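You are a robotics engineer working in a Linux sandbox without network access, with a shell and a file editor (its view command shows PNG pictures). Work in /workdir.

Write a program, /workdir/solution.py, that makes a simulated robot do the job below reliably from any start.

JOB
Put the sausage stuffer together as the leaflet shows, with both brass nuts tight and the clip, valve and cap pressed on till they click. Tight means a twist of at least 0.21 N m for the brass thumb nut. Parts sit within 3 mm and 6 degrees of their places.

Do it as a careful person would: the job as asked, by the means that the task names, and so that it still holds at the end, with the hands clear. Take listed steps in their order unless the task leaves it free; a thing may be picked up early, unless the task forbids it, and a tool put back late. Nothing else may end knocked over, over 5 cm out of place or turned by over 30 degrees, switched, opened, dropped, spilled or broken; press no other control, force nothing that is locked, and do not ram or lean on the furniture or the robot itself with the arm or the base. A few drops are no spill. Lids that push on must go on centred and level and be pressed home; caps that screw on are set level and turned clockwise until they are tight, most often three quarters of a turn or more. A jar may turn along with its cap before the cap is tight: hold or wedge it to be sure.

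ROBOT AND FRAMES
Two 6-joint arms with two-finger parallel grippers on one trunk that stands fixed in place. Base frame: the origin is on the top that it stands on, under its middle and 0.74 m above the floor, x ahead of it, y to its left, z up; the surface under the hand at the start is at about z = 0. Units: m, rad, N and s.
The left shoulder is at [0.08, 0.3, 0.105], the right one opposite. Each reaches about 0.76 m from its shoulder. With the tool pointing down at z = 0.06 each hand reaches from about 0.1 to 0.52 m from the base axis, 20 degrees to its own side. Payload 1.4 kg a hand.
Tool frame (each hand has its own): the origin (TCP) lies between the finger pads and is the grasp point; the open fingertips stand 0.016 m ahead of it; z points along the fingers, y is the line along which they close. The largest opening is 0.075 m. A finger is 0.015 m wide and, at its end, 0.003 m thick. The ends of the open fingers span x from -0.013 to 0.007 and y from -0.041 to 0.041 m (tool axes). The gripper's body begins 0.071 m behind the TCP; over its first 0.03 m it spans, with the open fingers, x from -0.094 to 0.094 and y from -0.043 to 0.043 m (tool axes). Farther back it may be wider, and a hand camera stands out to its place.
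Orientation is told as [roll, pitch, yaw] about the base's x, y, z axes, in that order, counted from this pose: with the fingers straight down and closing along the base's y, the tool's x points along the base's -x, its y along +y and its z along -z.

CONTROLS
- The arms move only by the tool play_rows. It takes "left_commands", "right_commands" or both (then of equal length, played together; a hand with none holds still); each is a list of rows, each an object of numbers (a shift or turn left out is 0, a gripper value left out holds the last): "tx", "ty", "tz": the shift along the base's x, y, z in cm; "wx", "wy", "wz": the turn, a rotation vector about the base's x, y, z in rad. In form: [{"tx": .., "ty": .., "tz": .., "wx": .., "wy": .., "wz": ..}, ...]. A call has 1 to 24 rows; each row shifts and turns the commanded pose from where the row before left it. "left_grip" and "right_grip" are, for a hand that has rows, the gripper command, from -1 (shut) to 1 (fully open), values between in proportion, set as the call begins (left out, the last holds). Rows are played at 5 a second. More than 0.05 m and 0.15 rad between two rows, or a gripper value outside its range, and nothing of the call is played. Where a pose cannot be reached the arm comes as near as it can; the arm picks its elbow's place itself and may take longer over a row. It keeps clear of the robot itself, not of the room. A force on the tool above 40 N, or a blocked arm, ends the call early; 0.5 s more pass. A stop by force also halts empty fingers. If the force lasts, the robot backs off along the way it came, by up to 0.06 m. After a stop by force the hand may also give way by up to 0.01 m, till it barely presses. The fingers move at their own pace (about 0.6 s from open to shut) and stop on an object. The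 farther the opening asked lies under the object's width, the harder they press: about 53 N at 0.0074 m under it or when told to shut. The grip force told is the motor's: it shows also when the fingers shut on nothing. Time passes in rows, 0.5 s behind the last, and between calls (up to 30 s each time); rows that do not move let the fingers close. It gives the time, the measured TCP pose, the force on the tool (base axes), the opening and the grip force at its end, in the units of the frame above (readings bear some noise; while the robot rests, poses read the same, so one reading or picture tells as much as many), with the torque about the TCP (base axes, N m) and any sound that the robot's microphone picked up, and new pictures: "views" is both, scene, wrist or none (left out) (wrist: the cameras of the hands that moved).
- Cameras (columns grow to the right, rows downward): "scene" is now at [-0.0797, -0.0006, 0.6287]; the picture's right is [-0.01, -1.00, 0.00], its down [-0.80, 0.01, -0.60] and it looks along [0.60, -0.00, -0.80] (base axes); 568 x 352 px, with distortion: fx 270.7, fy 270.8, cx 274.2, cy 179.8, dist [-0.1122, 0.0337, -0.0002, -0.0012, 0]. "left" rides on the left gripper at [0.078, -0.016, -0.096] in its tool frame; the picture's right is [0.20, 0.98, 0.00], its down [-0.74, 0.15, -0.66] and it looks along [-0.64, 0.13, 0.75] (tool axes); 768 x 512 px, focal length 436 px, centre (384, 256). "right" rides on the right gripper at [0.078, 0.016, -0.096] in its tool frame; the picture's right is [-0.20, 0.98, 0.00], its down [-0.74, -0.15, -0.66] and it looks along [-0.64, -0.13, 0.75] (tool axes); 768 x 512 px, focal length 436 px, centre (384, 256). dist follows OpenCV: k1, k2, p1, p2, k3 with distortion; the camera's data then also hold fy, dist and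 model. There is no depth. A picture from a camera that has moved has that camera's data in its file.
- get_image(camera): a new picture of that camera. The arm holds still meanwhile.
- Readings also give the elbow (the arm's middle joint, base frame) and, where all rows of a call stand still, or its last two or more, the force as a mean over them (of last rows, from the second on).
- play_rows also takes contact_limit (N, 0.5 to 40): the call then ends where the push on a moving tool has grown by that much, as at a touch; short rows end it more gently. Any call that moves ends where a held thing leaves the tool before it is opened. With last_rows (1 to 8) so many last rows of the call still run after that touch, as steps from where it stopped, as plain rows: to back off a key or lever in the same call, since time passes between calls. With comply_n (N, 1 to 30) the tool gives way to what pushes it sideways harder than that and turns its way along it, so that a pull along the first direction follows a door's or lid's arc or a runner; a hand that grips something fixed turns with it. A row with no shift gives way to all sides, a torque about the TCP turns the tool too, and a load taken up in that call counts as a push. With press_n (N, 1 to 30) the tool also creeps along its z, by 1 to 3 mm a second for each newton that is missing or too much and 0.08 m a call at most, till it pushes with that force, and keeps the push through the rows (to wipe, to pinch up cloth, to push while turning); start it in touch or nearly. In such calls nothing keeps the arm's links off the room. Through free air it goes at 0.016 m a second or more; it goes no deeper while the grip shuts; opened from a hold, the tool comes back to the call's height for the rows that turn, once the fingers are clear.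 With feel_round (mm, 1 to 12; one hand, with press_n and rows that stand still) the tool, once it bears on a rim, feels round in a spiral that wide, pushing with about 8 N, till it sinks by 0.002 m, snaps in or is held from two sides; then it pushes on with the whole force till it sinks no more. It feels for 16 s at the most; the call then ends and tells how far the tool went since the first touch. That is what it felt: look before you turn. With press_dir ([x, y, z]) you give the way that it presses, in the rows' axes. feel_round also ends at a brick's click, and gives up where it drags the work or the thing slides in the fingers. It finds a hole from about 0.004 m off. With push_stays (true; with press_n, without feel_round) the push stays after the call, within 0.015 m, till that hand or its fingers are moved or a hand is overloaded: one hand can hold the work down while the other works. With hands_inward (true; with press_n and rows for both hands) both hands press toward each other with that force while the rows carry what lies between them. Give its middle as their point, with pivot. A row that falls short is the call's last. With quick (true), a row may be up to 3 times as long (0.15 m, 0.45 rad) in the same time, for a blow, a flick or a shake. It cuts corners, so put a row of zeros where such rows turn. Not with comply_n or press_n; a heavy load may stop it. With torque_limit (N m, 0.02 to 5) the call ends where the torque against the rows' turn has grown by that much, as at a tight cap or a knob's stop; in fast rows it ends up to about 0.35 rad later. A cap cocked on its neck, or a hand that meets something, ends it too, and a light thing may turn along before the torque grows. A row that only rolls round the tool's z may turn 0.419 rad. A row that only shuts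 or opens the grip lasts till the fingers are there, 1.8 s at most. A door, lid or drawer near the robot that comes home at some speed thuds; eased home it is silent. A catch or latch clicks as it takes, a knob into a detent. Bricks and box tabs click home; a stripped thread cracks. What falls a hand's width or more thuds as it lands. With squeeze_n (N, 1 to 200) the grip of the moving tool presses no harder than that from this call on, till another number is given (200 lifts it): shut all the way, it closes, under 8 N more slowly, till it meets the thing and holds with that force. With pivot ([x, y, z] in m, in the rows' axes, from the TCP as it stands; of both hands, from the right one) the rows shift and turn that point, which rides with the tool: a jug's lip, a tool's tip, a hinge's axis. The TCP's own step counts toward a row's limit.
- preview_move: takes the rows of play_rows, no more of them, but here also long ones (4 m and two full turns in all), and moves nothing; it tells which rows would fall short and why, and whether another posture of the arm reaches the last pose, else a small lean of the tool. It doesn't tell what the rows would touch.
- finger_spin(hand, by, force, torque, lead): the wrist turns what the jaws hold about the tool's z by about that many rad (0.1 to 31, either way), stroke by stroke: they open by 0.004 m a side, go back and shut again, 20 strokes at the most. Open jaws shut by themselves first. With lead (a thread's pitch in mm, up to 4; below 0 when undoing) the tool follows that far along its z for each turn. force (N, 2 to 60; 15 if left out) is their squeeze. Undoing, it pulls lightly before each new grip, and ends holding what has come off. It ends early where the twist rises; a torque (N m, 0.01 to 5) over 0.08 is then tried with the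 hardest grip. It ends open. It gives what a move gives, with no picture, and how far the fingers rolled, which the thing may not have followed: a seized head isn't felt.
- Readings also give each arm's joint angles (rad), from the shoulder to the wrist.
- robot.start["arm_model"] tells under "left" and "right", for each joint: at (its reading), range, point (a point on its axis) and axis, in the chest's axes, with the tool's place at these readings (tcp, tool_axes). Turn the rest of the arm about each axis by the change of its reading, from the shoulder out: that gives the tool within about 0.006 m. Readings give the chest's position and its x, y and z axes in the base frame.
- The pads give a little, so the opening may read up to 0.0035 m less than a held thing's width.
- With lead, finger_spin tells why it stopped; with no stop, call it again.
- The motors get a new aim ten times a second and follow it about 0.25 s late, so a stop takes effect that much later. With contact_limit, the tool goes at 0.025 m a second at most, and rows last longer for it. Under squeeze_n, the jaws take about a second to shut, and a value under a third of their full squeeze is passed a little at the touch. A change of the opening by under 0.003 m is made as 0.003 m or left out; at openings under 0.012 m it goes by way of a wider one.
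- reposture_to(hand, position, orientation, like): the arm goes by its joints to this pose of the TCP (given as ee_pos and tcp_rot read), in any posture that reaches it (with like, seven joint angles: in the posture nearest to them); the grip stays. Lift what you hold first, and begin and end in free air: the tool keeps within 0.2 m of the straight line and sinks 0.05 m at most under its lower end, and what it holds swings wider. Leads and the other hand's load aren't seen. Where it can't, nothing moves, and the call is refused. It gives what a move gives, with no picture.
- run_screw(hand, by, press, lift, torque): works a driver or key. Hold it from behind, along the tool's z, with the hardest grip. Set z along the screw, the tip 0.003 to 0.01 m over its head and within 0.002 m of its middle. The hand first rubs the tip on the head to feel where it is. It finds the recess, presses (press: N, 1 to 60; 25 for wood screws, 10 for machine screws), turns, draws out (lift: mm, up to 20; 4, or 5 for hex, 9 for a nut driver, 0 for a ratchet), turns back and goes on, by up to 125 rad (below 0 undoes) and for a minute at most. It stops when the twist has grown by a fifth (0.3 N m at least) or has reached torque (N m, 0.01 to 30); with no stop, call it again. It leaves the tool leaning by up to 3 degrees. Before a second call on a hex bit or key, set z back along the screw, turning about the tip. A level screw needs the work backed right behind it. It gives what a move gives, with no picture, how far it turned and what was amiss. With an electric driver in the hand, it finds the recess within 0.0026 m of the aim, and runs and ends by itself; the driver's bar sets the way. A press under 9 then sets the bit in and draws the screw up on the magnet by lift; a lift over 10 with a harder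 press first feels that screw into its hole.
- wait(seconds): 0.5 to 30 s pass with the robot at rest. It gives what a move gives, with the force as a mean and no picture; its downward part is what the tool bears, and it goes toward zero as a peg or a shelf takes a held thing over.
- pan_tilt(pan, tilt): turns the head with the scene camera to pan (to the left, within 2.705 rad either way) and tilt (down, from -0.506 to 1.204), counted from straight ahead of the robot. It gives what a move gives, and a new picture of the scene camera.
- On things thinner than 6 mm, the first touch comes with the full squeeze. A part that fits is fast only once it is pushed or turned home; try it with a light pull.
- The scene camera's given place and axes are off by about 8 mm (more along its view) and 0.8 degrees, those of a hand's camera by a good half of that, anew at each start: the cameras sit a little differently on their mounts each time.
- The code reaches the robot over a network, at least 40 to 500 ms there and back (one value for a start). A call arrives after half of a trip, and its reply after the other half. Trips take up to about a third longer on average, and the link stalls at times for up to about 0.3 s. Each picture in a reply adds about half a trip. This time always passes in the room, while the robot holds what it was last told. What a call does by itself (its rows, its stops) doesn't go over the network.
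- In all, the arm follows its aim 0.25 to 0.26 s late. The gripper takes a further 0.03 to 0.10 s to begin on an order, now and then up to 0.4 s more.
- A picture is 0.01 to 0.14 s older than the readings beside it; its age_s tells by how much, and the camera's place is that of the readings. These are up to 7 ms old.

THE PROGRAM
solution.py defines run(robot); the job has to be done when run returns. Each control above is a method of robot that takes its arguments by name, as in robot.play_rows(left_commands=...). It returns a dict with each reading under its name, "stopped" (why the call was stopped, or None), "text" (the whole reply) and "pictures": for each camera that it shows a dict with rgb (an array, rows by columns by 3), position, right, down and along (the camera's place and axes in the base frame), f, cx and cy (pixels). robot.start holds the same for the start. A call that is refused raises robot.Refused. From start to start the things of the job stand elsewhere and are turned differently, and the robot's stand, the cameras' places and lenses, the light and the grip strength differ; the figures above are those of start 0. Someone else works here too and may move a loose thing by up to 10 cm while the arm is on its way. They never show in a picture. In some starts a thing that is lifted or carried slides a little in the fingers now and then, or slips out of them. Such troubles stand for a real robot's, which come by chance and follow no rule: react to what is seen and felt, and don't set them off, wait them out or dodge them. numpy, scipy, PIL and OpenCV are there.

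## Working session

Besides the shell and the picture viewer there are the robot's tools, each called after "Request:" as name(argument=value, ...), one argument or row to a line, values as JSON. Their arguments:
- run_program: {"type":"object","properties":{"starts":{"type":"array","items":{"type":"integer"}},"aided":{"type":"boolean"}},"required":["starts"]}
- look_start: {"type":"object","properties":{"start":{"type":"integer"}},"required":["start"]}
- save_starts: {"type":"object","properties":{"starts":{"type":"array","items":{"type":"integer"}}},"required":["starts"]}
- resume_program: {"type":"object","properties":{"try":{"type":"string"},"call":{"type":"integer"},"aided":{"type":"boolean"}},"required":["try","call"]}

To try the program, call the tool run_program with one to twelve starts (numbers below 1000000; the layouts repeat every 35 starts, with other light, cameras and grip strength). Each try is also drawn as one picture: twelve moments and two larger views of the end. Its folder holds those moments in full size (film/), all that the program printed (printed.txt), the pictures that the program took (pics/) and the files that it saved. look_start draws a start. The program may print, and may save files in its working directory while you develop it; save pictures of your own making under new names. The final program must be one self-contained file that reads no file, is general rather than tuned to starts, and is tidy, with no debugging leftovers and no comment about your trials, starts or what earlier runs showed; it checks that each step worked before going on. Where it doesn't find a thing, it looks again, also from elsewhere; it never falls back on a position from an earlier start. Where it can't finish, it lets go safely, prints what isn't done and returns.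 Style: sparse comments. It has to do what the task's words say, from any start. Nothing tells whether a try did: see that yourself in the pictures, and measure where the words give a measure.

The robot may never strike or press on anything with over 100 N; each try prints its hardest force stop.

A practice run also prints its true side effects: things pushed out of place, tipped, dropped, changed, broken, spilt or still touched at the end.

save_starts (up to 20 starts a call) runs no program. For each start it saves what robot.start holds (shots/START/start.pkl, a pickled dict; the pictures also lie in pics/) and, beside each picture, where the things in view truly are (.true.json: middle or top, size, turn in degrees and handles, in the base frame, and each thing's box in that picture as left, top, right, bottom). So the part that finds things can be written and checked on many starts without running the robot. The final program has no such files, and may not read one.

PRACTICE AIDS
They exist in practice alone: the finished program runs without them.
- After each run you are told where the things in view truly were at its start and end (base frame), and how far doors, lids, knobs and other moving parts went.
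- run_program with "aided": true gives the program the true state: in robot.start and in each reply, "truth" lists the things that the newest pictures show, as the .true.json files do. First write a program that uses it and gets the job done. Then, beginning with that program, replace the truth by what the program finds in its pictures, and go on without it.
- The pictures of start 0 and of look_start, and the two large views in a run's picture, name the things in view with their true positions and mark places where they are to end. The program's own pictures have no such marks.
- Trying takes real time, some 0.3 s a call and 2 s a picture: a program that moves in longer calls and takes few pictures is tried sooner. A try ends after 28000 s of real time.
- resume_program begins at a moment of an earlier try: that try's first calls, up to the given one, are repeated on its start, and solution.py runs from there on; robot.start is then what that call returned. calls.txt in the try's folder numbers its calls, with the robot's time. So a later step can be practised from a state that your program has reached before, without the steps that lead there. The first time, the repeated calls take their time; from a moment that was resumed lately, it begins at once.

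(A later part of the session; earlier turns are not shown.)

```bash
cd /workdir; cat src/b_shapes.py src/h_world.py
```

```text
# ---------------------------------------------------------------- parts

RED, STEEL, MEAT, WHITE, BLUE, BRASS, BLACK, WOOD, PAPER, TABLE, HOLE = range(11)
FRONT = rx(np.pi / 2)
UPRIGHT, ON_SIDE, UPSIDE_DOWN = np.eye(3), rx(np.pi / 2), rx(np.pi)
ALL_ROUND = rz(np.arange(24) * 15 * DEG)
HALF_TURN = rz(np.array([0, np.pi]))
SLANTS = ry(np.array([-90, -67, -45, -22, 22, 45, 67, 90]) * DEG) @ EX
VENT = np.array([24.4, 0, 18])

# Where to pinch a part (mm): the middle, the closing axis, the width, and half the faces' length and height
Site = collections.namedtuple('Site', 'centre axis width half_length half_height cost rough', defaults=[0, False])


class Shape:
    """A part's looks and bulk, the turns that leave it alike, how it can lie and where it can be pinched."""

    def __init__(self, lofts, alike=(UPRIGHT,), rests=(UPRIGHT,), sites=(), lean=180, glare=0.1, key=None, rough=(),
                 lathed=False):
        self.mesh, self.glare, self.lathed = Mesh(lofts), glare * MM, lathed or len(alike) > 4
        self.rough_sites = [self.rough_site(axis) for axis in rough]
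        self.alike, self.round, self.sites, self.lean = pose(R=np.array(alike)), len(alike) > 4, sites, lean
        self.rests = [pose(-(self.mesh.vertices @ R[2]).min() * EZ, R) for R in rests]
        self.cell = np.clip(self.mesh.radius / 30, 2.5 * MM, 6 * MM)
        skin = self.mesh.surface(self.cell / 2.5)[0]
        self.tree, self.corner = cKDTree(skin), skin.min(0) - 0.08
        empty = np.ones(np.ceil((skin.max(0) + 0.08 - self.corner) / self.cell).astype(int), bool)
        empty[tuple(((skin - self.corner) / self.cell).astype(int).T)] = False
        self.field = (ndimage.distance_transform_edt(empty) * self.cell).astype(np.float32)
        self.cloud = self.mesh.surface(np.clip(self.mesh.radius / 10, 3 * MM, 8 * MM))[0]
        self.corners = np.array(list(itertools.product(*zip(skin.min(0), skin.max(0)))))
        self.patches = self.mesh.surface(self.mesh.radius / 12)
        self.key, point = key or (lofts[0][0], self.patches[0][self.patches[2] == lofts[0][0]].mean(0) / MM)
        self.key_point = np.multiply(point, MM)

    def rough_site(self, axis):
        """A pinch across the whole part, which may turn it but gets it out of a corner."""
        reach = (self.mesh.vertices - self.mesh.centre) @ axis
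        centre = self.mesh.centre + axis * (reach.max() + reach.min()) / 2
        return Site(centre / MM, axis, round(np.ptp(reach) / MM), 3, 3, 5 + 4 * abs(axis[0] * axis[2]), True)

    def angle_between(self, A, B):
        """How far two poses are turned from each other, short of the turns that leave the part alike."""
        traces = np.einsum('nij,ij->n', self.alike[:, :3, :3], A[:3, :3].T @ B[:3, :3])
        return np.arccos(np.clip(A[:3, 2] @ B[:3, 2] if self.lathed else (traces.max() - 1) / 2, -1, 1))

    def distance(self, points):
        cells = np.clip(((points - self.corner) / self.cell).astype(int), 0, np.array(self.field.shape) - 1)
        d = self.field[cells[..., 0], cells[..., 1], cells[..., 2]]
        near = d < 2.1 * self.cell
        d[near] = self.tree.query(points[near])[0]
        return d


def frame_shape():
    ring = [[(r * np.cos(a), r * np.sin(a), z) for r, z in ((39.7, 14), (39.7, 25.8), (46, 25.8), (46, 14))]
            for a in np.linspace(-54.6, 234.6, 56) * DEG]
    rim = [[(x * (37.1 + out), y * (26.3 + out) - 115, z) for x, y in ((1, -1), (1, 1), (-1, 1), (-1, -1))]
           for out, z in ((3.3, 14), (3.3, 17.2), (0, 17.2), (0, 14))]
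    post = [(12, 14), (12, 17.8), (9, 20.1), (9, 144), (3.7, 144), (3.7, 170), (2.5, 171.3), (0, 171.3)]
    lofts = [(RED, slab(179.7, 209.6, 4.1, [(120, 1.4), (0, 1.4, 4.2), (0, 14, 4.2), (120, 14)], at=(0, -45, 0))),
             (RED, np.array(ring)), (RED, np.array(rim))]
    for s in (-1, 1):
        lofts += [(RED, box(s * 23.5, s * 29.8, -51.7, -34.3, 14, 27.4)), (STEEL, lathe(post, at=(s * 70, 0, 0)))]
    return Shape(lofts, glare=0.3)


def barrel_shape():
    lofts = [(MEAT, lathe([(37.3, 95), (37.3, 71), (0, 71)], n=72)),
             (STEEL, lathe([(0, 0), (39.5, 0), (39.5, 95), (37.3, 95)], n=72)),
             (STEEL, box(-22, 22, -45.4, -33, 3.5, 41)), (STEEL, box(-22, 22, -53.4, -45.4, 3.5, 6.5))]
    for s in (-1, 1):
        lofts += [(STEEL, box(s * 18, s * 22.1, -53.4, -45.4, 6.5, 41)),
                  (STEEL, box(s * 13.5, s * 18, -53.4, -50.6, 6.5, 39))]
    return Shape(lofts, sites=[Site(R @ (38.4, 0, 85), R @ EX, 2.2, 1, 10) for R in ALL_ROUND],
                 lean=40, glare=0.4, key=(MEAT, (0, 0, 95)))


def horn_shape():
    flange = prism([(16.9 * x, 16.9 * y, 4.5) for x, y in ((1, -1), (1, 1), (-1, 1), (-1, -1))], 0, 4, R=FRONT)
    tube = lathe([(12.6, 4), (8.05, 32.5), (6.6, 86), (5.4, 86), (5.4, 60)], R=FRONT)
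    return Shape([(WHITE, flange), (WHITE, tube)], ry(np.arange(4) * np.pi / 2), (rx(7.2 * DEG), rx(-np.pi / 2)),
                 [Site((0, -24, 0), EX, 21, 8, 0), Site((0, -44, 0), EX, 16, 10, 0, 1.5)])


def clip_shape():
    lofts = [(BLACK, slab(52, 14.6, 1.9, [(99, 8.9), (0, 8.9), (0, 17.7, 1.9), (99, 17.7)]))]
    lofts += [(BLACK, box(s * 22.7, s * 26, -7.15, 7.15, 0, 8.9)) for s in (-1, 1)]
    return Shape(lofts, HALF_TURN, (UPRIGHT, ON_SIDE, UPSIDE_DOWN), [Site((0, 0, 9), EX, 52, 6, 8)],
                 rough=[EY, EZ, -EZ])


def piston_shape():
    return Shape([(WHITE, lathe([(0, 0), (36, 0, 1.5), (36, 6)], n=64)), (BLUE, lathe([(36, 6), (36, 11)], n=64)),
                  (WHITE, lathe([(36, 11), (36, 18, 1), (11, 18)], n=64)),
                  (WHITE, lathe([(11, 18), (11, 36), (4.9, 36), (4.9, 18)]))],
                 sites=[Site((0, 0, 28), R @ EX, 22, 0, 8) for R in ALL_ROUND[:12]], lean=50, lathed=True)


def yoke_shape():
    lofts = [(RED, box(-86, 86, -15.9, 15.9, 0.3, 9.7)), (RED, box(-19.8, 33.8, -21.9, 21.9, 10, 45)),
             (STEEL, lathe([(9, 22), (9, 43.9), (0, 43.9)], at=(16, 0, 28.2), R=FRONT)),
             (STEEL, box(11.4, 20.6, -67.9, -43.9, 23.6, 32.8))]
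    lofts += [(HOLE, lathe([(r, z), (r, 0)], at=(x, 0, 0), n=24))
              for x, r, z in ((-70, 4.9, 9.7), (70, 4.9, 9.7), (0, 6.5, 45))]
    return Shape(lofts, lean=60, sites=[Site((7, -3, 33), EX, 53.6, 10, 12), Site((-5, 0, 35), EY, 43.8, 10, 10, 0.4)])


def crank_shape():
    socket = [[(5.2 * x, y, 5.2 * z) for x, z in ((1, -1), (1, 1), (-1, 1), (-1, -1))] for y in (0, -22)]
    grip = [(0, 19.8), (5.4, 19.8), (10.3, 27.2), (10.3, 60.6), (5.85, 65), (0, 65)]
    return Shape([(STEEL, lathe([(0, 0), (11, 0), (11, 22), (0, 22)], R=FRONT)), (HOLE, np.array(socket)),
                  (STEEL, box(8, 77.7, -19.8, -15.7, -6.4, 6.4)), (BLACK, lathe(grip, at=(70, 0, 0), R=FRONT))],
                 rests=(UPRIGHT, ry(np.pi)), glare=0.4, key=(BLACK, (70, -43, 0)),
                 sites=[Site((33, -17.7, 0), EY, 4.2, 12, 6.4), Site((70, -43, 0), EX, 20.6, 14, 0, 2),
                        Site((70, -40.3, 0), EY, 49.3, 4, 4, 4.5)])


def rod_shape():
    profile = [(0, 0), (4.5, 0), (4.5, 21), (5.8, 24), (5.8, 115), (6, 116), (6, 129, 1), (0, 129)]
    return Shape([(STEEL, lathe(profile, n=20))], ALL_ROUND, (ON_SIDE,), [Site((0, 0, 120), EX, 12, 0, 8)], glare=0.4,
                 rough=[EX])


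def board_shape():
    return Shape([(WOOD, slab(269.6, 67.3, 2, [(150, 0), (0, 0), (0, 10, 1.5), (150, 10)])),
                  (WOOD, lathe([(15.9, 10), (15.9, 34), (5, 34), (5, 10)], at=(-105, 0, 0))),
                  (WOOD, lathe([(8, 10), (8, 17), (3, 17), (3, 10)], at=(-52.5, 0, 0)))], key=(WOOD, (0, 0, 10)))


@functools.lru_cache()
def shapes():
    lying = (UPRIGHT, ON_SIDE, UPSIDE_DOWN)
    pan = [(99, 0), (0, 0, 1.5), (0, 10), (0.25, 13.7), (1.9, 13.7), (2, 2, 1.5), (99, 2)]
    valve = [(0, -4.8), (2.2, -4.8), (2.75, -3.8), (2.75, 0), (7, 0), (7, 15.6, 1.9), (0, 15.6)]
    nut = [(3.9, 0), (11, 0), (11, 5.1), (13.6, 5.1), (13.6, 15.6), (11.8, 18), (3.9, 18), (3.9, 0)]
    cap = [(6, 0), (11, 0), (11, 21.1, 6.9), (0, 21.1)]
    sheet = slab(420, 297, 1, [(250, -2), (0, -2), (0, 0), (250, 0)], at=rx(63 * DEG) @ (0, 148.5, 0), R=rx(63 * DEG))
    return dict(
        frame=frame_shape(), barrel=barrel_shape(), horn=horn_shape(), clip=clip_shape(), piston=piston_shape(),
        yoke=yoke_shape(), crank=crank_shape(), rod=rod_shape(), board=board_shape(),
        leaflet=Shape([(PAPER, sheet)], glare=3),
        pan=Shape([(STEEL, slab(72, 50, 4.7, pan))], HALF_TURN, lean=60, glare=0.8,
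                  sites=[Site((0, 0, 8), EY, 50, 12, 6), Site((34.8, 0, 8), EX, 2.4, 8, 6, 1),
                         Site((0, 23.8, 8), EY, 2.4, 12, 6, 1), Site((-34.8, 0, 8), EX, 2.4, 8, 6, 1),
                         Site((0, -23.8, 8), EY, 2.4, 12, 6, 1)]),
        valve=Shape([(BLUE, lathe(valve, n=24))], ALL_ROUND, lying[1:], [Site((0, 0, 7.5), EX, 14, 0, 7)],
                    rough=SLANTS),
        nut=Shape([(BRASS, lathe(nut))], ALL_ROUND, lying, [Site((0, 0, 10.4), EX, 27.4, 0, 5.3)], glare=0.25,
                  rough=SLANTS[[0, -1]]),
        cap=Shape([(BLACK, lathe(cap))], ALL_ROUND, lying, [Site((0, 0, 8.5), EX, 22, 0, 8.5)], rough=SLANTS))


# ---------------------------------------------------------------- the scene

KINDS = ('frame', 'leaflet', 'board', 'barrel', 'yoke', 'piston', 'crank', 'pan', 'horn', 'clip', 'rod', 'cap',
         'nut', 'nut', 'valve')
LEAST_SUPPORT = dict(rod=0.3, barrel=0.38, pan=0.38, crank=0.38, nut=0.38, leaflet=0.35)
LEAST_COLOUR = dict(rod=0, barrel=0.05, pan=0, crank=0.1)
FAR = 0.06
RIVAL_SLACK, RIVAL_MARGIN = ((3, 3, 0.3), (0.4, 0.4, 8)), 28
CRUISING_FLOOR, CLUTTER_HEIGHT, TALL_HEIGHT, TABLE_DEPTH, GROUND_CELL = 0.035, 0.032, 0.28, 0.735, 0.01
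GROUND = np.stack(np.meshgrid(np.arange(0, 80), np.arange(-75, 76), 0, indexing='ij'), -1)[:, :, 0] * GROUND_CELL
PARKED = np.array([-0.5, -0.35, 1.2, 1.2, 1.57, 0])


def loaded_hand(opening, load):
    balls = hand_balls(round(opening / MM))
    return balls if load is None else np.r_[balls, np.c_[load, np.full(len(load), 1.5 * MM)]]


def ground_value(grid, points):
    cells = np.round((points[..., :2] - GROUND[0, 0, :2]) / GROUND_CELL).astype(int)
    cells = np.clip(cells, 0, np.array(grid.shape) - 1)
    return grid[cells[..., 0], cells[..., 1]]


def upright_spread(T, shape, shift, turn):
    """A twist covariance from deviations along and about the base's axes, at a body's middle."""
    A = adjoint(inv(T) @ pose(apply(T, shape.mesh.centre)))
    return A @ spread(shift, turn) @ A.T


class Body(Node):
    def __init__(self, belief, kind):
        super().__init__(belief, np.eye(4), spread(1, 1))
        self.kind, self.shape, self.known, self.fitted = kind, shapes()[kind], False, False
        self.origin, self.step, self.inspections, self.locked, self.dropped = None, None, 0, False, False
        self.rivals, self.sights, self.ghosts, self.glimpses = [], [], [], []

    @property
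    def middle(self):
        return apply(self.T, self.shape.mesh.centre)

    def upright_spread(self, shift, turn):
        return upright_spread(self.T, self.shape, shift, turn)

    def shows_in(self, seen, share=1.0):
        least = share * LEAST_SUPPORT.get(self.kind, 0.42) + 0.13 * seen.latitude
        return (seen.support >= least and seen.surprise < 28 * share ** 4
                and (self.parent is not None or seen.support > 0.6 or seen.colour >= LEAST_COLOUR.get(self.kind, 0.2)))

    @property
    def doubtful(self):
        """Whether it has yet to be reviewed from another side, or might lie in another way."""
        twice = any(a @ b < np.cos(20 * DEG) for a, b in itertools.combinations(self.sights, 2))
        unturned = self.kind == 'piston' and self.belief.covariance(self.guess())[5, 5] > (20 * DEG) ** 2
        return self.kind != 'leaflet' and self.parent is None and (bool(self.rivals) or unturned or not twice)

    def covers(self, spot):
        return self.kind != 'board' and norm((apply(self.T, self.shape.cloud) - spot)[:, :2]).min() < 0.015

    def lose(self):
        self.put(self.guess(), 0)
        self.known, self.rivals, self.sights, self.glimpses, self.inspections = False, [], [], [], 0

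    def set_down(self, T, shift, turn):
        self.put(Guess(T), 0)
        self.loosen(self.upright_spread(shift, turn))
        self.known = True


class World:
    def __init__(self, robot):
        self.robot, self.belief, self.step, self.daring = robot, Filter(), None, 0
        self.arms = [Arm(self, name, robot.start) for name in ('left', 'right')]
        self.head = Camera(self.belief, Picture(robot.start['pictures']['scene']).told, spread(8, 0.8))
        self.bodies = [Body(self.belief, kind) for kind in KINDS]
        self.relief, self.paper = np.zeros(GROUND.shape[:2]), np.zeros(GROUND.shape[:2], bool)
        self.unseen, self.clutter = np.ones_like(self.relief), np.ones_like(self.relief)
        self.parts = [body for body in self.bodies if body.kind not in ('leaflet', 'board')]
        self.mishaps, self.searched = [], []

    def __getitem__(self, kind):
        return self.bodies[KINDS.index(kind)]

    @property
    def known(self):
        return [body for body in self.bodies if body.known]

    def riders(self, body):
        return [other for other in self.known if other is not body and other.rides_on(body)]

    @property
    def midline(self):
        return self['frame'].known * self['frame'].middle[1]

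    @property
    def floor(self):
        """How high the hands keep on their ways: above all that has not been found."""
        heights = [body.shape.corners[:, 2].max() + 0.02 for body in self.bodies
                   if not body.known and body.kind != 'leaflet']
        return max([CRUISING_FLOOR, *heights])

    def other(self, arm):
        return self.arms[arm is self.arms[0]]

    def dare(self):
        """Makes do with less room from now on."""
        self.daring = min(self.daring + 1.5 * MM, 3 * MM)

    def call(self, control, **arguments):
        try:
            reply = getattr(self.robot, control)(**arguments)
        except self.robot.Refused as refusal:
            raise Trouble(f'{control} was refused: {refusal}')
        if 'time_s' in reply:
            for arm in self.arms:
                arm.read(reply)
        if self.step and re.search('heard:.*(click|snap)', reply['text']):
            self.step.clicked = self.step.clicks and self.step.tried
        return reply

    def blockers(self, camera, *but):
        """The meshes that may hide things from a camera, posed in its frame."""
        items = [(hand_mesh(arm.gap_mm), arm.T) for arm in self.arms]
        items += [(body.shape.mesh, body.T) for body in self.known if body not in but]
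        view = inv(camera)
        return [(mesh, view @ T) for mesh, T in items]

    def find_mount(self, arm, data):
        """Finds where a hand's camera sits, from the fingers that it shows."""
        picture = Picture(data)
        arm.camera.balance(picture, picture.silhouette(hand_mesh(arm.gap_mm), inv(arm.camera.local)))
        fingers = Shape(finger_lofts(arm.width, np.r_[[0.7 * FINGER[0] + 0.3 * FINGER[1]], FINGER[1:]]))
        guess = arm.camera.guess().inverse() @ arm.calibration.guess()
        seen = sight(picture, fingers, guess.T, self.belief.covariance(guess), [])
        if seen and seen.support > 0.3:
            self.belief.absorb(guess, seen.information, seen.pull)

    def picture(self, arm):
        picture = Picture(self.call('get_image', camera=arm.name)['pictures'][arm.name])
        arm.moved_to(picture.told @ inv(arm.told_mount))
        hand = picture.silhouette(hand_mesh(arm.gap_mm), inv(arm.camera.local))
        arm.camera.balance(picture, hand)
        if not arm.held:
            picture.blank(hand)
        return picture

    def sight(self, picture, camera, body, shift=np.eye(4), slack=0):
        guess = camera.guess().inverse() @ body.guess() @ shift
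        return sight(picture, body.shape, guess.T, self.belief.covariance(guess) + slack, self.blockers(camera.T, body))

    def upsets(self, body):
        """The ways in which a body may have moved unnoticed, each as a shift and a covariance."""
        still = np.eye(4)
        for arm in self.arms:
            if body is arm.held:
                slides = [(pose(-drop * MM * body.T[2, :3]), body.upright_spread(0.5, 1) + arm.sliding(2, 5))
                          for drop in (-10, -5, 5, 10, 15, 21)]
                return [(still, body.upright_spread(3, 8)), *slides,
                        (still, body.upright_spread(1, 3) + arm.sliding(12, 20))]
        if body.parent is None:
            return [(still, body.upright_spread((6, 6, 0.3), (0.5, 0.5, 6)))]
        return [] if body.locked or body.fitted else [(still, body.upright_spread(3, 4))]

    def regain(self, picture, camera, frame):
        """Sights the frame as if it or the arm had been knocked, and keeps that doubt only if it then shows well."""
        before = self.belief.P.copy()
        camera.parent.bend(6)
        frame.loosen(frame.upright_spread((3, 3, 0.1), (0.1, 0.1, 2)))
        seen = self.sight(picture, camera, frame)
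        note('      regain', 'frame', seen, False, True)
        if seen and seen.support > 0.55 and frame.shows_in(seen):
            return seen
        self.belief.P = before
        return None

    def measure(self, picture, camera, body, in_focus):
        """Fits a body in a picture and takes the result in. Gives whether it was seen."""
        seen, upset = self.sight(picture, camera, body), None
        if seen is None or 0 < seen.length < (40 if in_focus else 120):
            return False
        if body.kind == 'frame' and camera is not self.head and seen.length > 500 and not body.shows_in(seen):
            seen = self.regain(picture, camera, body) or seen
        there, held = body.shows_in(seen), isinstance(body.parent, Calibration)
        if in_focus and (not there or held and seen.support < 0.6):
            there = there or body.shows_in(seen, 0.8)
            bar = seen.merit + (0.05 if not (there and held) else 0.25 if body.kind == 'rod' else 0.16)
            size = picture.f * body.shape.mesh.radius / norm(body.middle - camera.T[:3, 3])
            ample = max(min(2.5 * size, 250), 0.7 * seen.length)
            for way in self.upsets(body):
                other = self.sight(picture, camera, body, *way)
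                if other and other.length > ample and body.shows_in(other) and other.merit > bar:
                    seen, upset, bar, there = other, way, other.merit + 0.01, True
        note('      saw' if there else '      MISSED', body.kind, seen, bool(upset), in_focus)
        if upset:
            body.put(body.guess() @ upset[0], upset[1], body.parent)
        if there:
            self.belief.absorb(camera.guess().inverse() @ body.guess(), seen.information, seen.pull)
            if body.kind == 'piston':
                self.find_vent(picture, camera, body)
        return there

    def find_vent(self, picture, camera, piston):
        plugged = self['valve'].locked
        blockers = self.blockers(camera.T, self['valve'] if plugged else None)
        turn = vent_turn(picture, inv(camera.T) @ piston.T, blockers, plugged)
        if turn is not None:
            note('      vent' if abs(turn) < 5 * DEG else 'VENT', turn / DEG, plugged)
            piston.loosen(spread(0, (0, 0, 3 * turn / DEG * (abs(turn) > 4 * DEG))))
            firmness = np.eye(6)[5] / ((12 if plugged else 1) * DEG) ** 2
            self.belief.absorb(camera.guess().inverse() @ piston.guess(), np.diag(firmness), firmness * turn)

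    def follow_ribs(self, picture, camera, rod):
        arm = self.arms[self.arms[1].held is rod]
        slip = rod_slip(picture, inv(camera.T) @ rod.T, arm.grasped, rod.local[1, :3], self.blockers(camera.T, rod))
        if slip is not None:
            note('RIBS', twist_between(np.eye(4), slip))
            rod.put(rod.guess() @ slip, arm.sliding(2, 5), rod.parent)
            arm.grasped = np.minimum(apply(inv(slip), arm.grasped)[2], 0.126) * EZ

    def reconsider(self, picture, camera, body):
        """Weighs the rival ways in which a body may lie and drops the worst. Gives whether another has won."""
        guess, blockers, ways = camera.guess().inverse() @ body.guess(), self.blockers(camera.T, body), []
        for lead, relative in [(0, np.eye(4)), *body.rivals]:
            prior = guess @ relative
            covariance = self.belief.covariance(prior) + upright_spread(body.T @ relative, body.shape, *RIVAL_SLACK)
            seen = (len(body.rivals) < 5 and sight(picture, body.shape, prior.T, covariance, blockers)
                    or Sighting(picture, body.shape, prior.T, covariance, blockers, prior.T, 10))
            ways.append((lead + seen.evidence, relative, seen))
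        own, kept = ways[0], []
        for way in sorted(ways, key=lambda way: -way[0]):
            if all(body.shape.angle_between(way[2].T, other[2].T) > 12 * DEG for other in kept):
                kept.append(own if body.shape.angle_between(way[2].T, own[2].T) < 12 * DEG else way)
        top, relative, seen = kept[0]
        if camera is self.head:
            kept = [(max(score, top - RIVAL_MARGIN / 2), T, fit) for score, T, fit in kept]
        elif not body.shows_in(seen):
            return False
        body.rivals = [(score - top, inv(relative) @ T) for score, T, _ in kept[1:] if score > top - RIVAL_MARGIN]
        note('rivals', body.kind, 'switched' * (seen is not own[2]), [int(way[0] - top) for way in kept[1:4]], len(body.rivals))
        if seen is not own[2]:
            body.put(body.guess() @ relative, 0)
            body.loosen(body.upright_spread(*RIVAL_SLACK))
        return seen is not own[2]

    def vacated(self, picture, camera, body):
        """Whether bare table shows where a loose body should be."""
        guess = camera.guess().inverse() @ body.guess()
        vague = np.trace(self.belief.covariance(guess)[:3, :3]) > body.shape.mesh.radius ** 2 / 3
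        if body.parent or body.kind == 'rod' or vague:
            return False
        points, colours, areas = showing_patches(picture, body.shape, guess.T, self.blockers(camera.T, body))
        areas = areas * (colours == body.shape.key)
        bare = picture.material_at(TABLE, apply(guess.T, points))
        return (areas.sum() > 50 and len(points) > 0.12 * len(body.shape.patches[0])
                and bare @ areas > (0.45 if body.kind in ('frame', 'board') else 0.75) * areas.sum())

    def lose(self, body):
        note('LOST', body.kind)
        if not body.known:
            return
        if body.doubtful:
            body.ghosts.append(body.middle)
        self.unseen = np.maximum(self.unseen, 0.03 + np.exp(-(norm(GROUND - body.middle) / 0.15) ** 2))
        self.searched = [item for item in self.searched if norm(item[0] - body.middle) > 0.15]
        body.lose()

    def look(self, arm, *focus):
        """Takes a picture, updates all that it shows and gives the bodies that were found."""
        self.latest = picture = self.picture(arm)
        for held in (a.held for a in self.arms if a.held):
            held.loosen(spread(0.2, (0.25, 0.25, 1.5 if held.kind == 'piston' else 0.25)))
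            if held.kind == 'rod':
                self.follow_ribs(picture, arm.camera, held)
        found = set()
        for body in sorted(self.known, key=lambda b: (b.kind == 'leaflet', bool(b.rivals), b.kind == 'board')):
            if body.kind == 'leaflet' and not found:
                break
            there = self.measure(picture, arm.camera, body, body in focus)
            if body.rivals and self.reconsider(picture, arm.camera, body):
                there = self.measure(picture, arm.camera, body, body in focus)
            if there:
                found.add(body)
        for body in self.known:
            twins = [other for other in self.known if other.kind == body.kind and other is not body
                     and norm(other.middle - body.middle) < 0.012 and body.parent is None]
            if twins or body not in found and self.vacated(picture, arm.camera, body):
                self.lose(body)
        return found

    def altitude(self, tools, opening, load=None):
        """How far a hand and its load are above the table and its clutter."""
        balls = placed_balls(tools, loaded_hand(opening, load))
        return (balls[..., 2] - balls[..., 3] - ground_value(self.relief, balls)).min(-1)

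    def clearance(self, arm, tools, opening, load=None, ignore=(), others=None, taper=0.0, berth=0.03):
        """The least gap that an arm, its hand and its load leave at each tool pose; wide gaps count as FAR.

        With a taper, gaps count for less the farther they are from the fingertips, as a turn of the tool uses them up.
        """
        if len(tools) > 60:
            return np.concatenate([self.clearance(arm, batch, opening, load, ignore, others, taper, berth)
                                   for batch in np.array_split(tools, len(tools) // 50 + 1)])
        angles, hand = inverse(arm.side, tools), loaded_hand(opening, load)
        balls = np.concatenate([placed_balls(tools, hand), link_balls(arm.side, angles)[:, 2:]], 1)
        weights = 1 / (1 + taper * np.clip(np.r_[norm(hand[:, :3]), np.ones(16)] - 0.02, 0, 0.1))
        centres, radii = np.ascontiguousarray(np.moveaxis(balls[..., :3], -1, 0)), balls[..., 3]
        lows, highs = centres - radii, centres + radii
        coarse = np.flatnonzero((hand[:, 3] > 5 * MM) | (np.arange(len(hand)) % 8 == 0))
        guard = guard_gap(arm.side, angles, balls[:, coarse], balls[:, -12:]) + 0.012
        gap = np.min([np.full(len(tools), FAR), (lows[2] * weights).min(1), TABLE_DEPTH - highs[0].max(1),
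                      np.maximum(0.22 * guard, guard - 0.021),
                      *(0.2 * norm((angles - q) * JOINT_WEIGHT) - 0.02 for q in arm.barred + arm.crowded)], 0)

        def near(points, margin):
            low, high = points.min(0)[:, None] - margin, points.max(0)[:, None] + margin
            rows = np.flatnonzero(((bounds[1] > low) & (bounds[0] < high)).all(0))
            i, j = np.nonzero(((highs[:, rows] > low[..., None]) & (lows[:, rows] < high[..., None])).all(0))
            return rows[i], j

        bounds, other = (lows.min(2), highs.max(2)), self.other(arm)
        others = np.array([other.T] if others is None else others)
        for theirs in (link_balls(other.side, inverse(other.side, others)).reshape(-1, 4),
                       placed_balls(others, hand_balls(other.gap_mm)).reshape(-1, 4)):
            i, j = near(theirs[:, :3], theirs[:, 3].max() + berth + 0.025)
            d, k = cKDTree(theirs[:, :3]).query(centres[:, i, j].T, distance_upper_bound=0.12 + berth)
            np.minimum.at(gap, i, d - radii[i, j] - np.r_[theirs[:, 3], 0][k] - berth)
        for body in self.bodies:
            if body.known and body not in ignore and body.parent is not arm.calibration:
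                T = body.T
                i, j = near(apply(T, body.shape.corners), 0.025)
                if len(i):
                    d = body.shape.distance(apply(inv(T), centres[:, i, j].T)) - radii[i, j]
                    np.minimum.at(gap, i, (d - (0.004 if body.kind == 'leaflet' else 0)) * weights[j])
        return gap
```

```bash
cd /workdir; cat src/i_find.py
```

```text
# ---------------------------------------------------------------- finding things

HOLDERS = dict(rod=(-0.105, 0, 0.0105), valve=(-0.0525, 0, 0.017))
MISTAKABLE = {RED: (RED, MEAT), MEAT: (RED, MEAT, STEEL), WHITE: (WHITE, STEEL), STEEL: (WHITE, STEEL, MEAT),
              WOOD: (WOOD, BRASS), BRASS: (BRASS,), BLUE: (BLUE,), BLACK: (BLACK, HOLE)}
# The least edge support, colour match and clear surroundings on which a body counts as found
CREDIBLE = dict(frame=(0.52, 0.5, 0.5), leaflet=(0.56, 0.5, 0), board=(0.53, 0.45, 0.7), barrel=(0.5, 0.2, 0.7),
                yoke=(0.68, 0.2, 0.7), piston=(0.62, 0.5, 0.65), crank=(0.55, 0.3, 0.65), pan=(0.54, 0.45, 0.7),
                horn=(0.62, 0.45, 0.7), clip=(0.63, 0.25, 0.8), rod=(0.54, 0.2, 0.85), cap=(0.7, 0.35, 0.75),
                nut=(0.52, 0.5, 0.7), valve=(0.47, 0.5, 0.7))
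CLOSE, EDGE = 0.42, 0.72
Candidate = collections.namedtuple('Candidate', 'T shift turn seen')


def grown(mask, steps):
    return ndimage.distance_transform_edt(~mask) <= steps if mask.any() else mask


class Finder:
    """Looks for bodies in one picture, wherever and however they may lie, and charts the table."""

    def __init__(self, world, picture, camera):
        self.world, self.picture, self.camera, self.outlines = world, picture, camera, {}
        self.view, self.eye = inv(camera.T), camera.T[:3, 3]
        self.robot = picture.valid[::2, ::2] == 0
        for arm in world.arms:
            balls = [link_balls(arm.side, arm.angles), [(*(shoulder(arm.side) - z * EZ), 0.055) for z in (0, 0.06)]]
            if camera is not arm.camera:
                balls.append(placed_balls(arm.T, hand_balls(arm.gap_mm)[-6:]))
            balls = np.concatenate(balls)
            self.robot |= picture.discs(apply(self.view, balls[:, :3]), balls[:, 3])
            self.robot |= grown(picture.silhouette(hand_mesh(arm.gap_mm), self.view @ arm.T), 2)
        self.innocent = np.maximum(picture.materials[TABLE], self.explained())

    def outline(self, body, colours=None):
        if (body, colours) not in self.outlines:
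            self.outlines[body, colours] = self.picture.silhouette(body.shape.mesh, self.view @ body.T, colours)
        return self.outlines[body, colours]

    def explained(self, but=()):
        return np.any([self.robot] + [self.outline(body) for body in self.world.known if body.kind not in but], 0)

    def on_plane(self, pixel, height):
        ray = self.picture.rays(pixel) @ self.view[:3, :3]
        return self.eye + ray * (height - self.eye[2]) / min(ray[2], -0.05)

    def shelf(self, body, pixel):
        """The height of the assembly behind a pixel, if a small part that shows there would lie on it; else 0."""
        ray, fitted = self.picture.rays(pixel), [other for other in self.world.known if other.fitted]
        depth = min([np.inf] + [other.shape.mesh.first_hit(self.view @ other.T, ray[None])[0] for other in fitted])
        height = self.eye[2] + min(depth, 2) * (ray @ self.view[:3, 2])
        return height if height > 0.035 and body.shape.mesh.radius < 0.035 else 0

    def on_ray(self, T, point, pixel):
        """A pose moved over the table until one of its points shows at a pixel."""
        return shifted(T, self.on_plane(pixel, apply(T, point)[2]) - apply(T, point))

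    def blobs(self, body):
        """Middles and radii, in pixels, of the unexplained patches that have a body's colour and about its size."""
        picture, mesh, key = self.picture, body.shape.mesh, body.shape.key
        if body.kind == 'leaflet':
            spots = self.world['frame'].middle * EY + [(0.6, y, mesh.centre[2]) for y in (-0.12, 0.12)]
            return [(pixel, 130) for pixel in picture.project(apply(self.view, spots)) if picture.contains(pixel)]
        mask = (picture.materials[key] > 0.4) & ~self.robot
        for other in self.world.known:
            earlier = KINDS.index(other.kind) <= KINDS.index(body.kind)
            beneath = (body.kind, other.kind, other.fitted) in (('barrel', 'leaflet', False), ('horn', 'pan', True))
            if (other.fitted or earlier) and not beneath:
                mask &= ~grown(self.outline(other, (PAPER, *MISTAKABLE[key])), 1.5)
        mask = cv2.morphologyEx(mask.astype(np.uint8), cv2.MORPH_CLOSE, np.ones((3, 3)))
        _, _, stats, middles = cv2.connectedComponentsWithStats(mask)
        found, level = [], apply(body.shape.rests[0], body.shape.key_point)[2]
        for pixels, middle in zip(4 * stats[1:, cv2.CC_STAT_AREA], 2 * middles[1:] + 0.5):
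            spot = self.on_plane(middle, level + self.shelf(body, middle))
            distance = norm(spot - self.eye)
            misfit = abs(np.log(pixels * (distance / picture.f) ** 2 / (mesh.area[mesh.colours == key].sum() / 4)))
            if misfit > 2 or not 0.04 < spot[0] < 0.8 or abs(spot[1]) > 0.75:
                continue
            ring = apply(self.view, spot + (mesh.radius + 0.012) * ALL_ROUND[:, 0])
            apart = self.innocent[picture.half_size_index(ring)].mean()
            if apart > 0.6 and misfit < 1.2:
                body.glimpses.append((spot * (1, 1, 0), apart ** 2 * np.exp(-misfit ** 2)))
            if apart > 0.4 and distance < CLOSE + 1.5 * mesh.radius + (self.camera is self.world.head):
                found.append((misfit - 2 * apart, middle, np.sqrt(pixels / np.pi)))
        return [blob[1:] for blob in sorted(found, key=lambda blob: blob[0])[:4]]

    def ways_to_lie(self, body, pixel):
        """A body's possible poses at a pixel, and how sure their level (mm) and their tilt (degrees) are."""
        flat = resting_poses(body.shape, np.zeros((1, 3)), body.shape.rests, 360 if body.kind == 'piston' else 15)
        spot = self.on_plane(pixel, body.shape.key_point[2] if body.kind == 'barrel' else 0.015)
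        shelf = self.shelf(body, pixel)
        if body.kind == 'leaflet':
            return flat[flat[:, 0, 1] > 0.85], 4, 2
        if shelf:
            return shifted(flat, shelf * EZ), 5, 8
        for base, levels in ((self.world['board'], (0, 0.011)), (self.world['frame'], (0, 0.012, 0.024))):
            if base.known and (body.shape.mesh.radius < 0.06 or body.kind == 'barrel' and body.dropped):
                if base.shape.distance(apply(inv(base.T), [(*spot[:2], 0.01)]))[0] < body.shape.mesh.radius + 0.006:
                    leaning = [pose(0.004 * EZ, rot(25 * DEG * R[0])) @ flat[0] for R in ALL_ROUND[::3]]
                    ways = [shifted(flat, level * EZ) for level in levels]
                    if body.kind == 'barrel':
                        tilts = [pose(0.009 * EZ, rot(15 * DEG * R[0])) for R in ALL_ROUND[::3]]
                        leaning = np.concatenate([tilt @ flat for tilt in tilts])
                    if body.kind == 'horn':
                        ways += [ways[-1][:24] @ pose(R=ry(roll * DEG) @ rx(-5 * DEG)) for roll in (-30, 30)]
                    return np.concatenate([leaning, *ways]), 3.5, 8
        return flat, 0.4, 0.4

    def riders(self, body, T):
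        return [(other.shape.mesh, self.view @ T @ inv(body.T) @ other.T) for other in self.world.riders(body)]

    def blockers(self, body, T):
        return self.world.blockers(self.camera.T, body, *self.world.riders(body)) + self.riders(body, T)

    def slide(self, body, T, reach):
        """The best match of a pose that is moved over the table by some pixels and turned a little, and that pose."""
        template = Template(self.picture, body.shape, self.view @ T, self.blockers(body, T))
        if not template.usable:
            return 0, T
        middle = template.points.mean(0)
        poses = [turned(T, angle * DEG * EZ, apply(T, middle)) for angle in (0, -5, 5)]
        scores = np.array([template.scores(self.picture, self.view @ P, reach) for P in poses])
        k, y, x = np.unravel_index(scores.argmax(), scores.shape)
        pixel = self.picture.project(apply(self.view @ T, middle)) + 2 * np.array([x - reach, y - reach])
        return scores.max(), self.on_ray(poses[k], middle, pixel)

    def fit(self, body, T, level, tilt):
        shift, turn = (6, 6, level), (tilt, tilt, 8)
        guess = self.camera.guess().inverse() @ Guess(T)
        covariance = self.world.belief.covariance(guess) + upright_spread(T, body.shape, shift, turn)
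        seen = Sighting(self.picture, body.shape, guess.T, covariance, self.blockers(body, T), guess.T, 10)
        return Candidate(T, shift, turn, seen)

    def candidates(self, body, pixel, radius):
        """Fits of the ways to lie that match a patch of colour about as well as the best one."""
        shape, reach = body.shape, int(min(0.4 * radius + 4, PAD - 5))
        ways, level, tilt = self.ways_to_lie(body, pixel)
        matches = [self.slide(body, self.on_ray(T, shape.key_point, pixel), reach) for T in ways]
        least = max(max(score for score, _ in matches) - 0.1, 0.35)
        return [self.fit(body, self.slide(body, T, 4)[1], level, tilt) for score, T in matches if score > least]

    def rib_runs(self):
        """The best run of ribs in each level direction and upright: its share of ribs and the rod's poses there."""
        def marks_at(points):
            points = apply(self.view, points)
            return rib_marks(self.picture, points) * (norm(points) < CLOSE + 0.06)

        middle, across = self.on_plane(self.picture.c * (1, 0.7), 0.011), np.arange(-0.25, 0.25, 0.003)
        grid = np.stack(np.meshgrid(np.arange(-0.25, 0.25, RIB_STEP), across, 0), -1)[:, :, 0]
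        ways = pose(R=ry(np.array([90, -90]) * DEG)) @ pose(-RIBS_MIDDLE * EZ)
        for T in pose(middle, rz(np.arange(30) * 6 * DEG)):
            shares = cv2.blur(marks_at(apply(T, grid)), (round(RIBS_LENGTH / RIB_STEP), 3),
                              borderType=cv2.BORDER_CONSTANT)
            yield shares.max(), T @ pose(grid.reshape(-1, 3)[shares.argmax()] - 0.005 * EZ) @ ways
        feet = middle * (1, 1, 0) + np.array(list(itertools.product(across, across, [0])))
        heights = RIBS_MIDDLE + np.arange(-RIBS_LENGTH / 2, RIBS_LENGTH / 2, RIB_STEP)
        shares = marks_at(feet[:, None] + heights[:, None] * EZ).mean(1)
        shares = cv2.blur(shares.reshape(len(across), -1), (3, 3))
        yield shares.max(), pose(feet[[shares.argmax()]])

    def ribbed(self, rod):
        """Fits of the rod where a run of its ribs shows on the table, best first."""
        runs = list(self.rib_runs())
        runs = [max(runs[:-1], key=lambda run: run[0]), runs[-1]]
        note('ribbed', *[x for share, ways in runs for x in (share, ways[0, :3, 3] / MM)])
        fits = []
        for T in (self.slide(rod, T, 4)[1] for share, ways in runs for T in ways if share > 0.15):
            gaps = [other.shape.distance(apply(inv(other.T) @ T, rod.shape.cloud)).min() for other in self.world.known]
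            fits.append(self.fit(rod, T, *((4, 6) if min(gaps) < 3 * MM else (0.4, 0.4))))
        note('fits', *[str(fit.seen) + ' ev %.0f' % fit.seen.evidence for fit in fits])
        return sorted((fit for fit in fits if fit.seen.support > 0.3), key=lambda fit: -fit.seen.evidence)

    def credible(self, body, seen, leniency):
        """Whether a fit is good, mostly in view, and surrounded by bare table or by what is known."""
        picture, T = self.picture, self.camera.T @ seen.T
        inside = np.any([picture.silhouette(*item) for item in [(body.shape.mesh, seen.T), *self.riders(body, T)]], 0)
        band = grown(inside, 2 + 3 * picture.coarseness) & ~grown(inside, 1)
        apart = self.innocent[band].mean()
        shown = seen.length / Edges(picture, body.shape.mesh, seen.T, self.riders(body, T), True).length.sum()
        note('candidate', body, seen, shown, apart, self)
        least = np.r_[CREDIBLE[body.kind], 0.65 if body.shape.sites else 0.5] * (1 - 0.25 * leniency)
        least[0] += (0.05 * sum(norm(apply(T, body.shape.mesh.centre) - ghost) < 0.02 for ghost in body.ghosts)
                     - 0.1 * (self.camera is self.world.head))
        return (np.array([seen.support, seen.colour, apart, shown]) > least).all() and seen.surprise < 20

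    def identify(self, body, leniency):
        blobs = [] if body.kind == 'rod' else self.blobs(body)
        if self.camera is self.world.head and KINDS.index(body.kind) >= KINDS.index('piston'):
            return
        groups = [self.candidates(body, *blob) for blob in blobs]
        if body.kind in HOLDERS and self.world['board'].known:
            groups.append([self.fit(body, self.world['board'].T @ pose(HOLDERS[body.kind]), 0.5, 2)])
        if body.step and body.step.tried and body.step.parent.known:
            groups.append([self.fit(body, shifted(body.step.seat, t * body.step.entry * body.step.out), 4, 3)
                           for t in (0, 0.5, 1)])
        groups = [sorted((c for c in group if c.seen.length), key=lambda c: -c.seen.evidence) for group in groups]
        groups = [group for group in groups if group and self.credible(body, group[0].seen, leniency)]
        if body.kind == 'rod' and self.world['board'].known and not groups:
            groups = [group for group in [self.ribbed(body)] if group]
        if groups:
            self.adopt(body, *max(groups, key=lambda group: group[0].seen.merit))

    def adopt(self, body, best, *others):
        world = self.world
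        body.set_down(best.T, np.multiply(best.shift, (3, 3, 1)), best.turn)
        world.belief.absorb(self.camera.guess().inverse() @ body.guess(), best.seen.information, best.seen.pull)
        self.view, self.eye, self.outlines = inv(self.camera.T), self.camera.T[:3, 3], {}
        self.innocent = np.maximum(self.innocent, self.outline(body))
        pixel = self.picture.project(apply(self.view @ body.T, body.shape.key_point))
        body.rivals = [(0, inv(body.T) @ self.on_ray(other.T, body.shape.key_point, pixel)) for other in others]
        body.sights = [] if self.camera is world.head else [unit(body.middle - self.eye)]
        world.reconsider(self.picture, self.camera, body)
        if body.kind == 'piston':
            body.loosen(spread(0, (0, 0, 100)))
            world.find_vent(self.picture, self.camera, body)
        note('FOUND', body.kind, body.middle / MM, best.seen, len(body.rivals))
        for other in world.known:
            if KINDS.index(other.kind) > KINDS.index(body.kind) and not other.fitted and body.shape.sites:
                if body.shape.distance(apply(inv(body.T) @ other.T, other.shape.cloud)).mean() < 4 * MM:
                    other.lose()
        near = norm(GROUND - body.middle * (1, 1, 0)) - body.shape.mesh.radius
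        world.clutter[near < 0.03] = np.minimum(world.clutter[near < 0.03], 1)

    def review(self, body):
        """Tries all ways to lie once more against a body that is well in view."""
        picture, mesh, T = self.picture, body.shape.mesh, self.view @ body.T
        shown, whole = Edges(picture, mesh, T, self.blockers(body, body.T)), Edges(picture, mesh, T, [], True)
        if shown.length.sum() < 0.55 * whole.length.sum() or norm(body.middle - self.eye) > CLOSE + mesh.radius:
            return
        body.sights.append(unit(body.middle - self.eye))
        if body.kind != 'rod' and body.middle[2] < body.shape.mesh.radius + 0.02:
            others = self.candidates(body, picture.project(apply(T, body.shape.key_point)), 0)
            body.rivals += [(-1.2 * RIVAL_MARGIN, inv(body.T) @ other.T) for other in others]
            if self.world.reconsider(picture, self.camera, body):
                self.world.measure(picture, self.camera, body, True)

    def chart(self):
        """Notes which parts of the table have been seen, and which of them bear something unknown."""
        world, picture = self.world, self.picture
        cells = picture.half_size_index(apply(self.view, GROUND))
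        plain = (picture.materials[TABLE] > 0.3) & (picture.cues[:BINS, PAD:-PAD, PAD:-PAD].max(0) < EDGE)
        free, bare = ~grown(self.explained(), 4)[cells], ndimage.uniform_filter(plain * 1.0, 5)[cells] > 0.7
        close = (norm(GROUND - self.eye) < CLOSE) & ~grown(self.explained(but=('board', 'frame'))[cells], 2)
        world.clutter[free] = np.where(bare, 0, world.clutter + 1)[free]
        world.unseen[~grown(~(free & bare), 2)] *= 0.1
        if self.camera is world.head:
            world.paper[free] = picture.materials[PAPER][cells][free] > 0.4
        else:
            world.unseen[close] *= 0.35
        tall = (ndimage.uniform_filter(world.paper * 1.0, (15, 7)) > 0.6) & (GROUND[..., 0] > 0.53)
        dense = ndimage.binary_opening(ndimage.uniform_filter((world.clutter > 1) * 1.0, 5) > 0.4, np.ones((3, 3)))
        cluttered = grown(dense, 1)
        for body in world.known:
            if body.shape.mesh.radius < 0.05:
                cluttered &= norm(GROUND - body.middle * (1, 1, 0)) > body.shape.mesh.radius + 0.012
        outskirts = (GROUND[..., 0] > 0.5) & (abs(GROUND[..., 1] - world.midline) > 0.62)
        world.relief = np.maximum((grown(tall, 4) | outskirts) * TALL_HEIGHT, cluttered * CLUTTER_HEIGHT)


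def scan(world, picture, camera, leniency=0, found=()):
    finder = Finder(world, picture, camera)
    for body in world.bodies:
        if not body.known:
            finder.identify(body, leniency)
        elif body in found and (body.doubtful or body.kind == 'board' and not world['rod'].known):
            finder.review(body)
    finder.chart()
```

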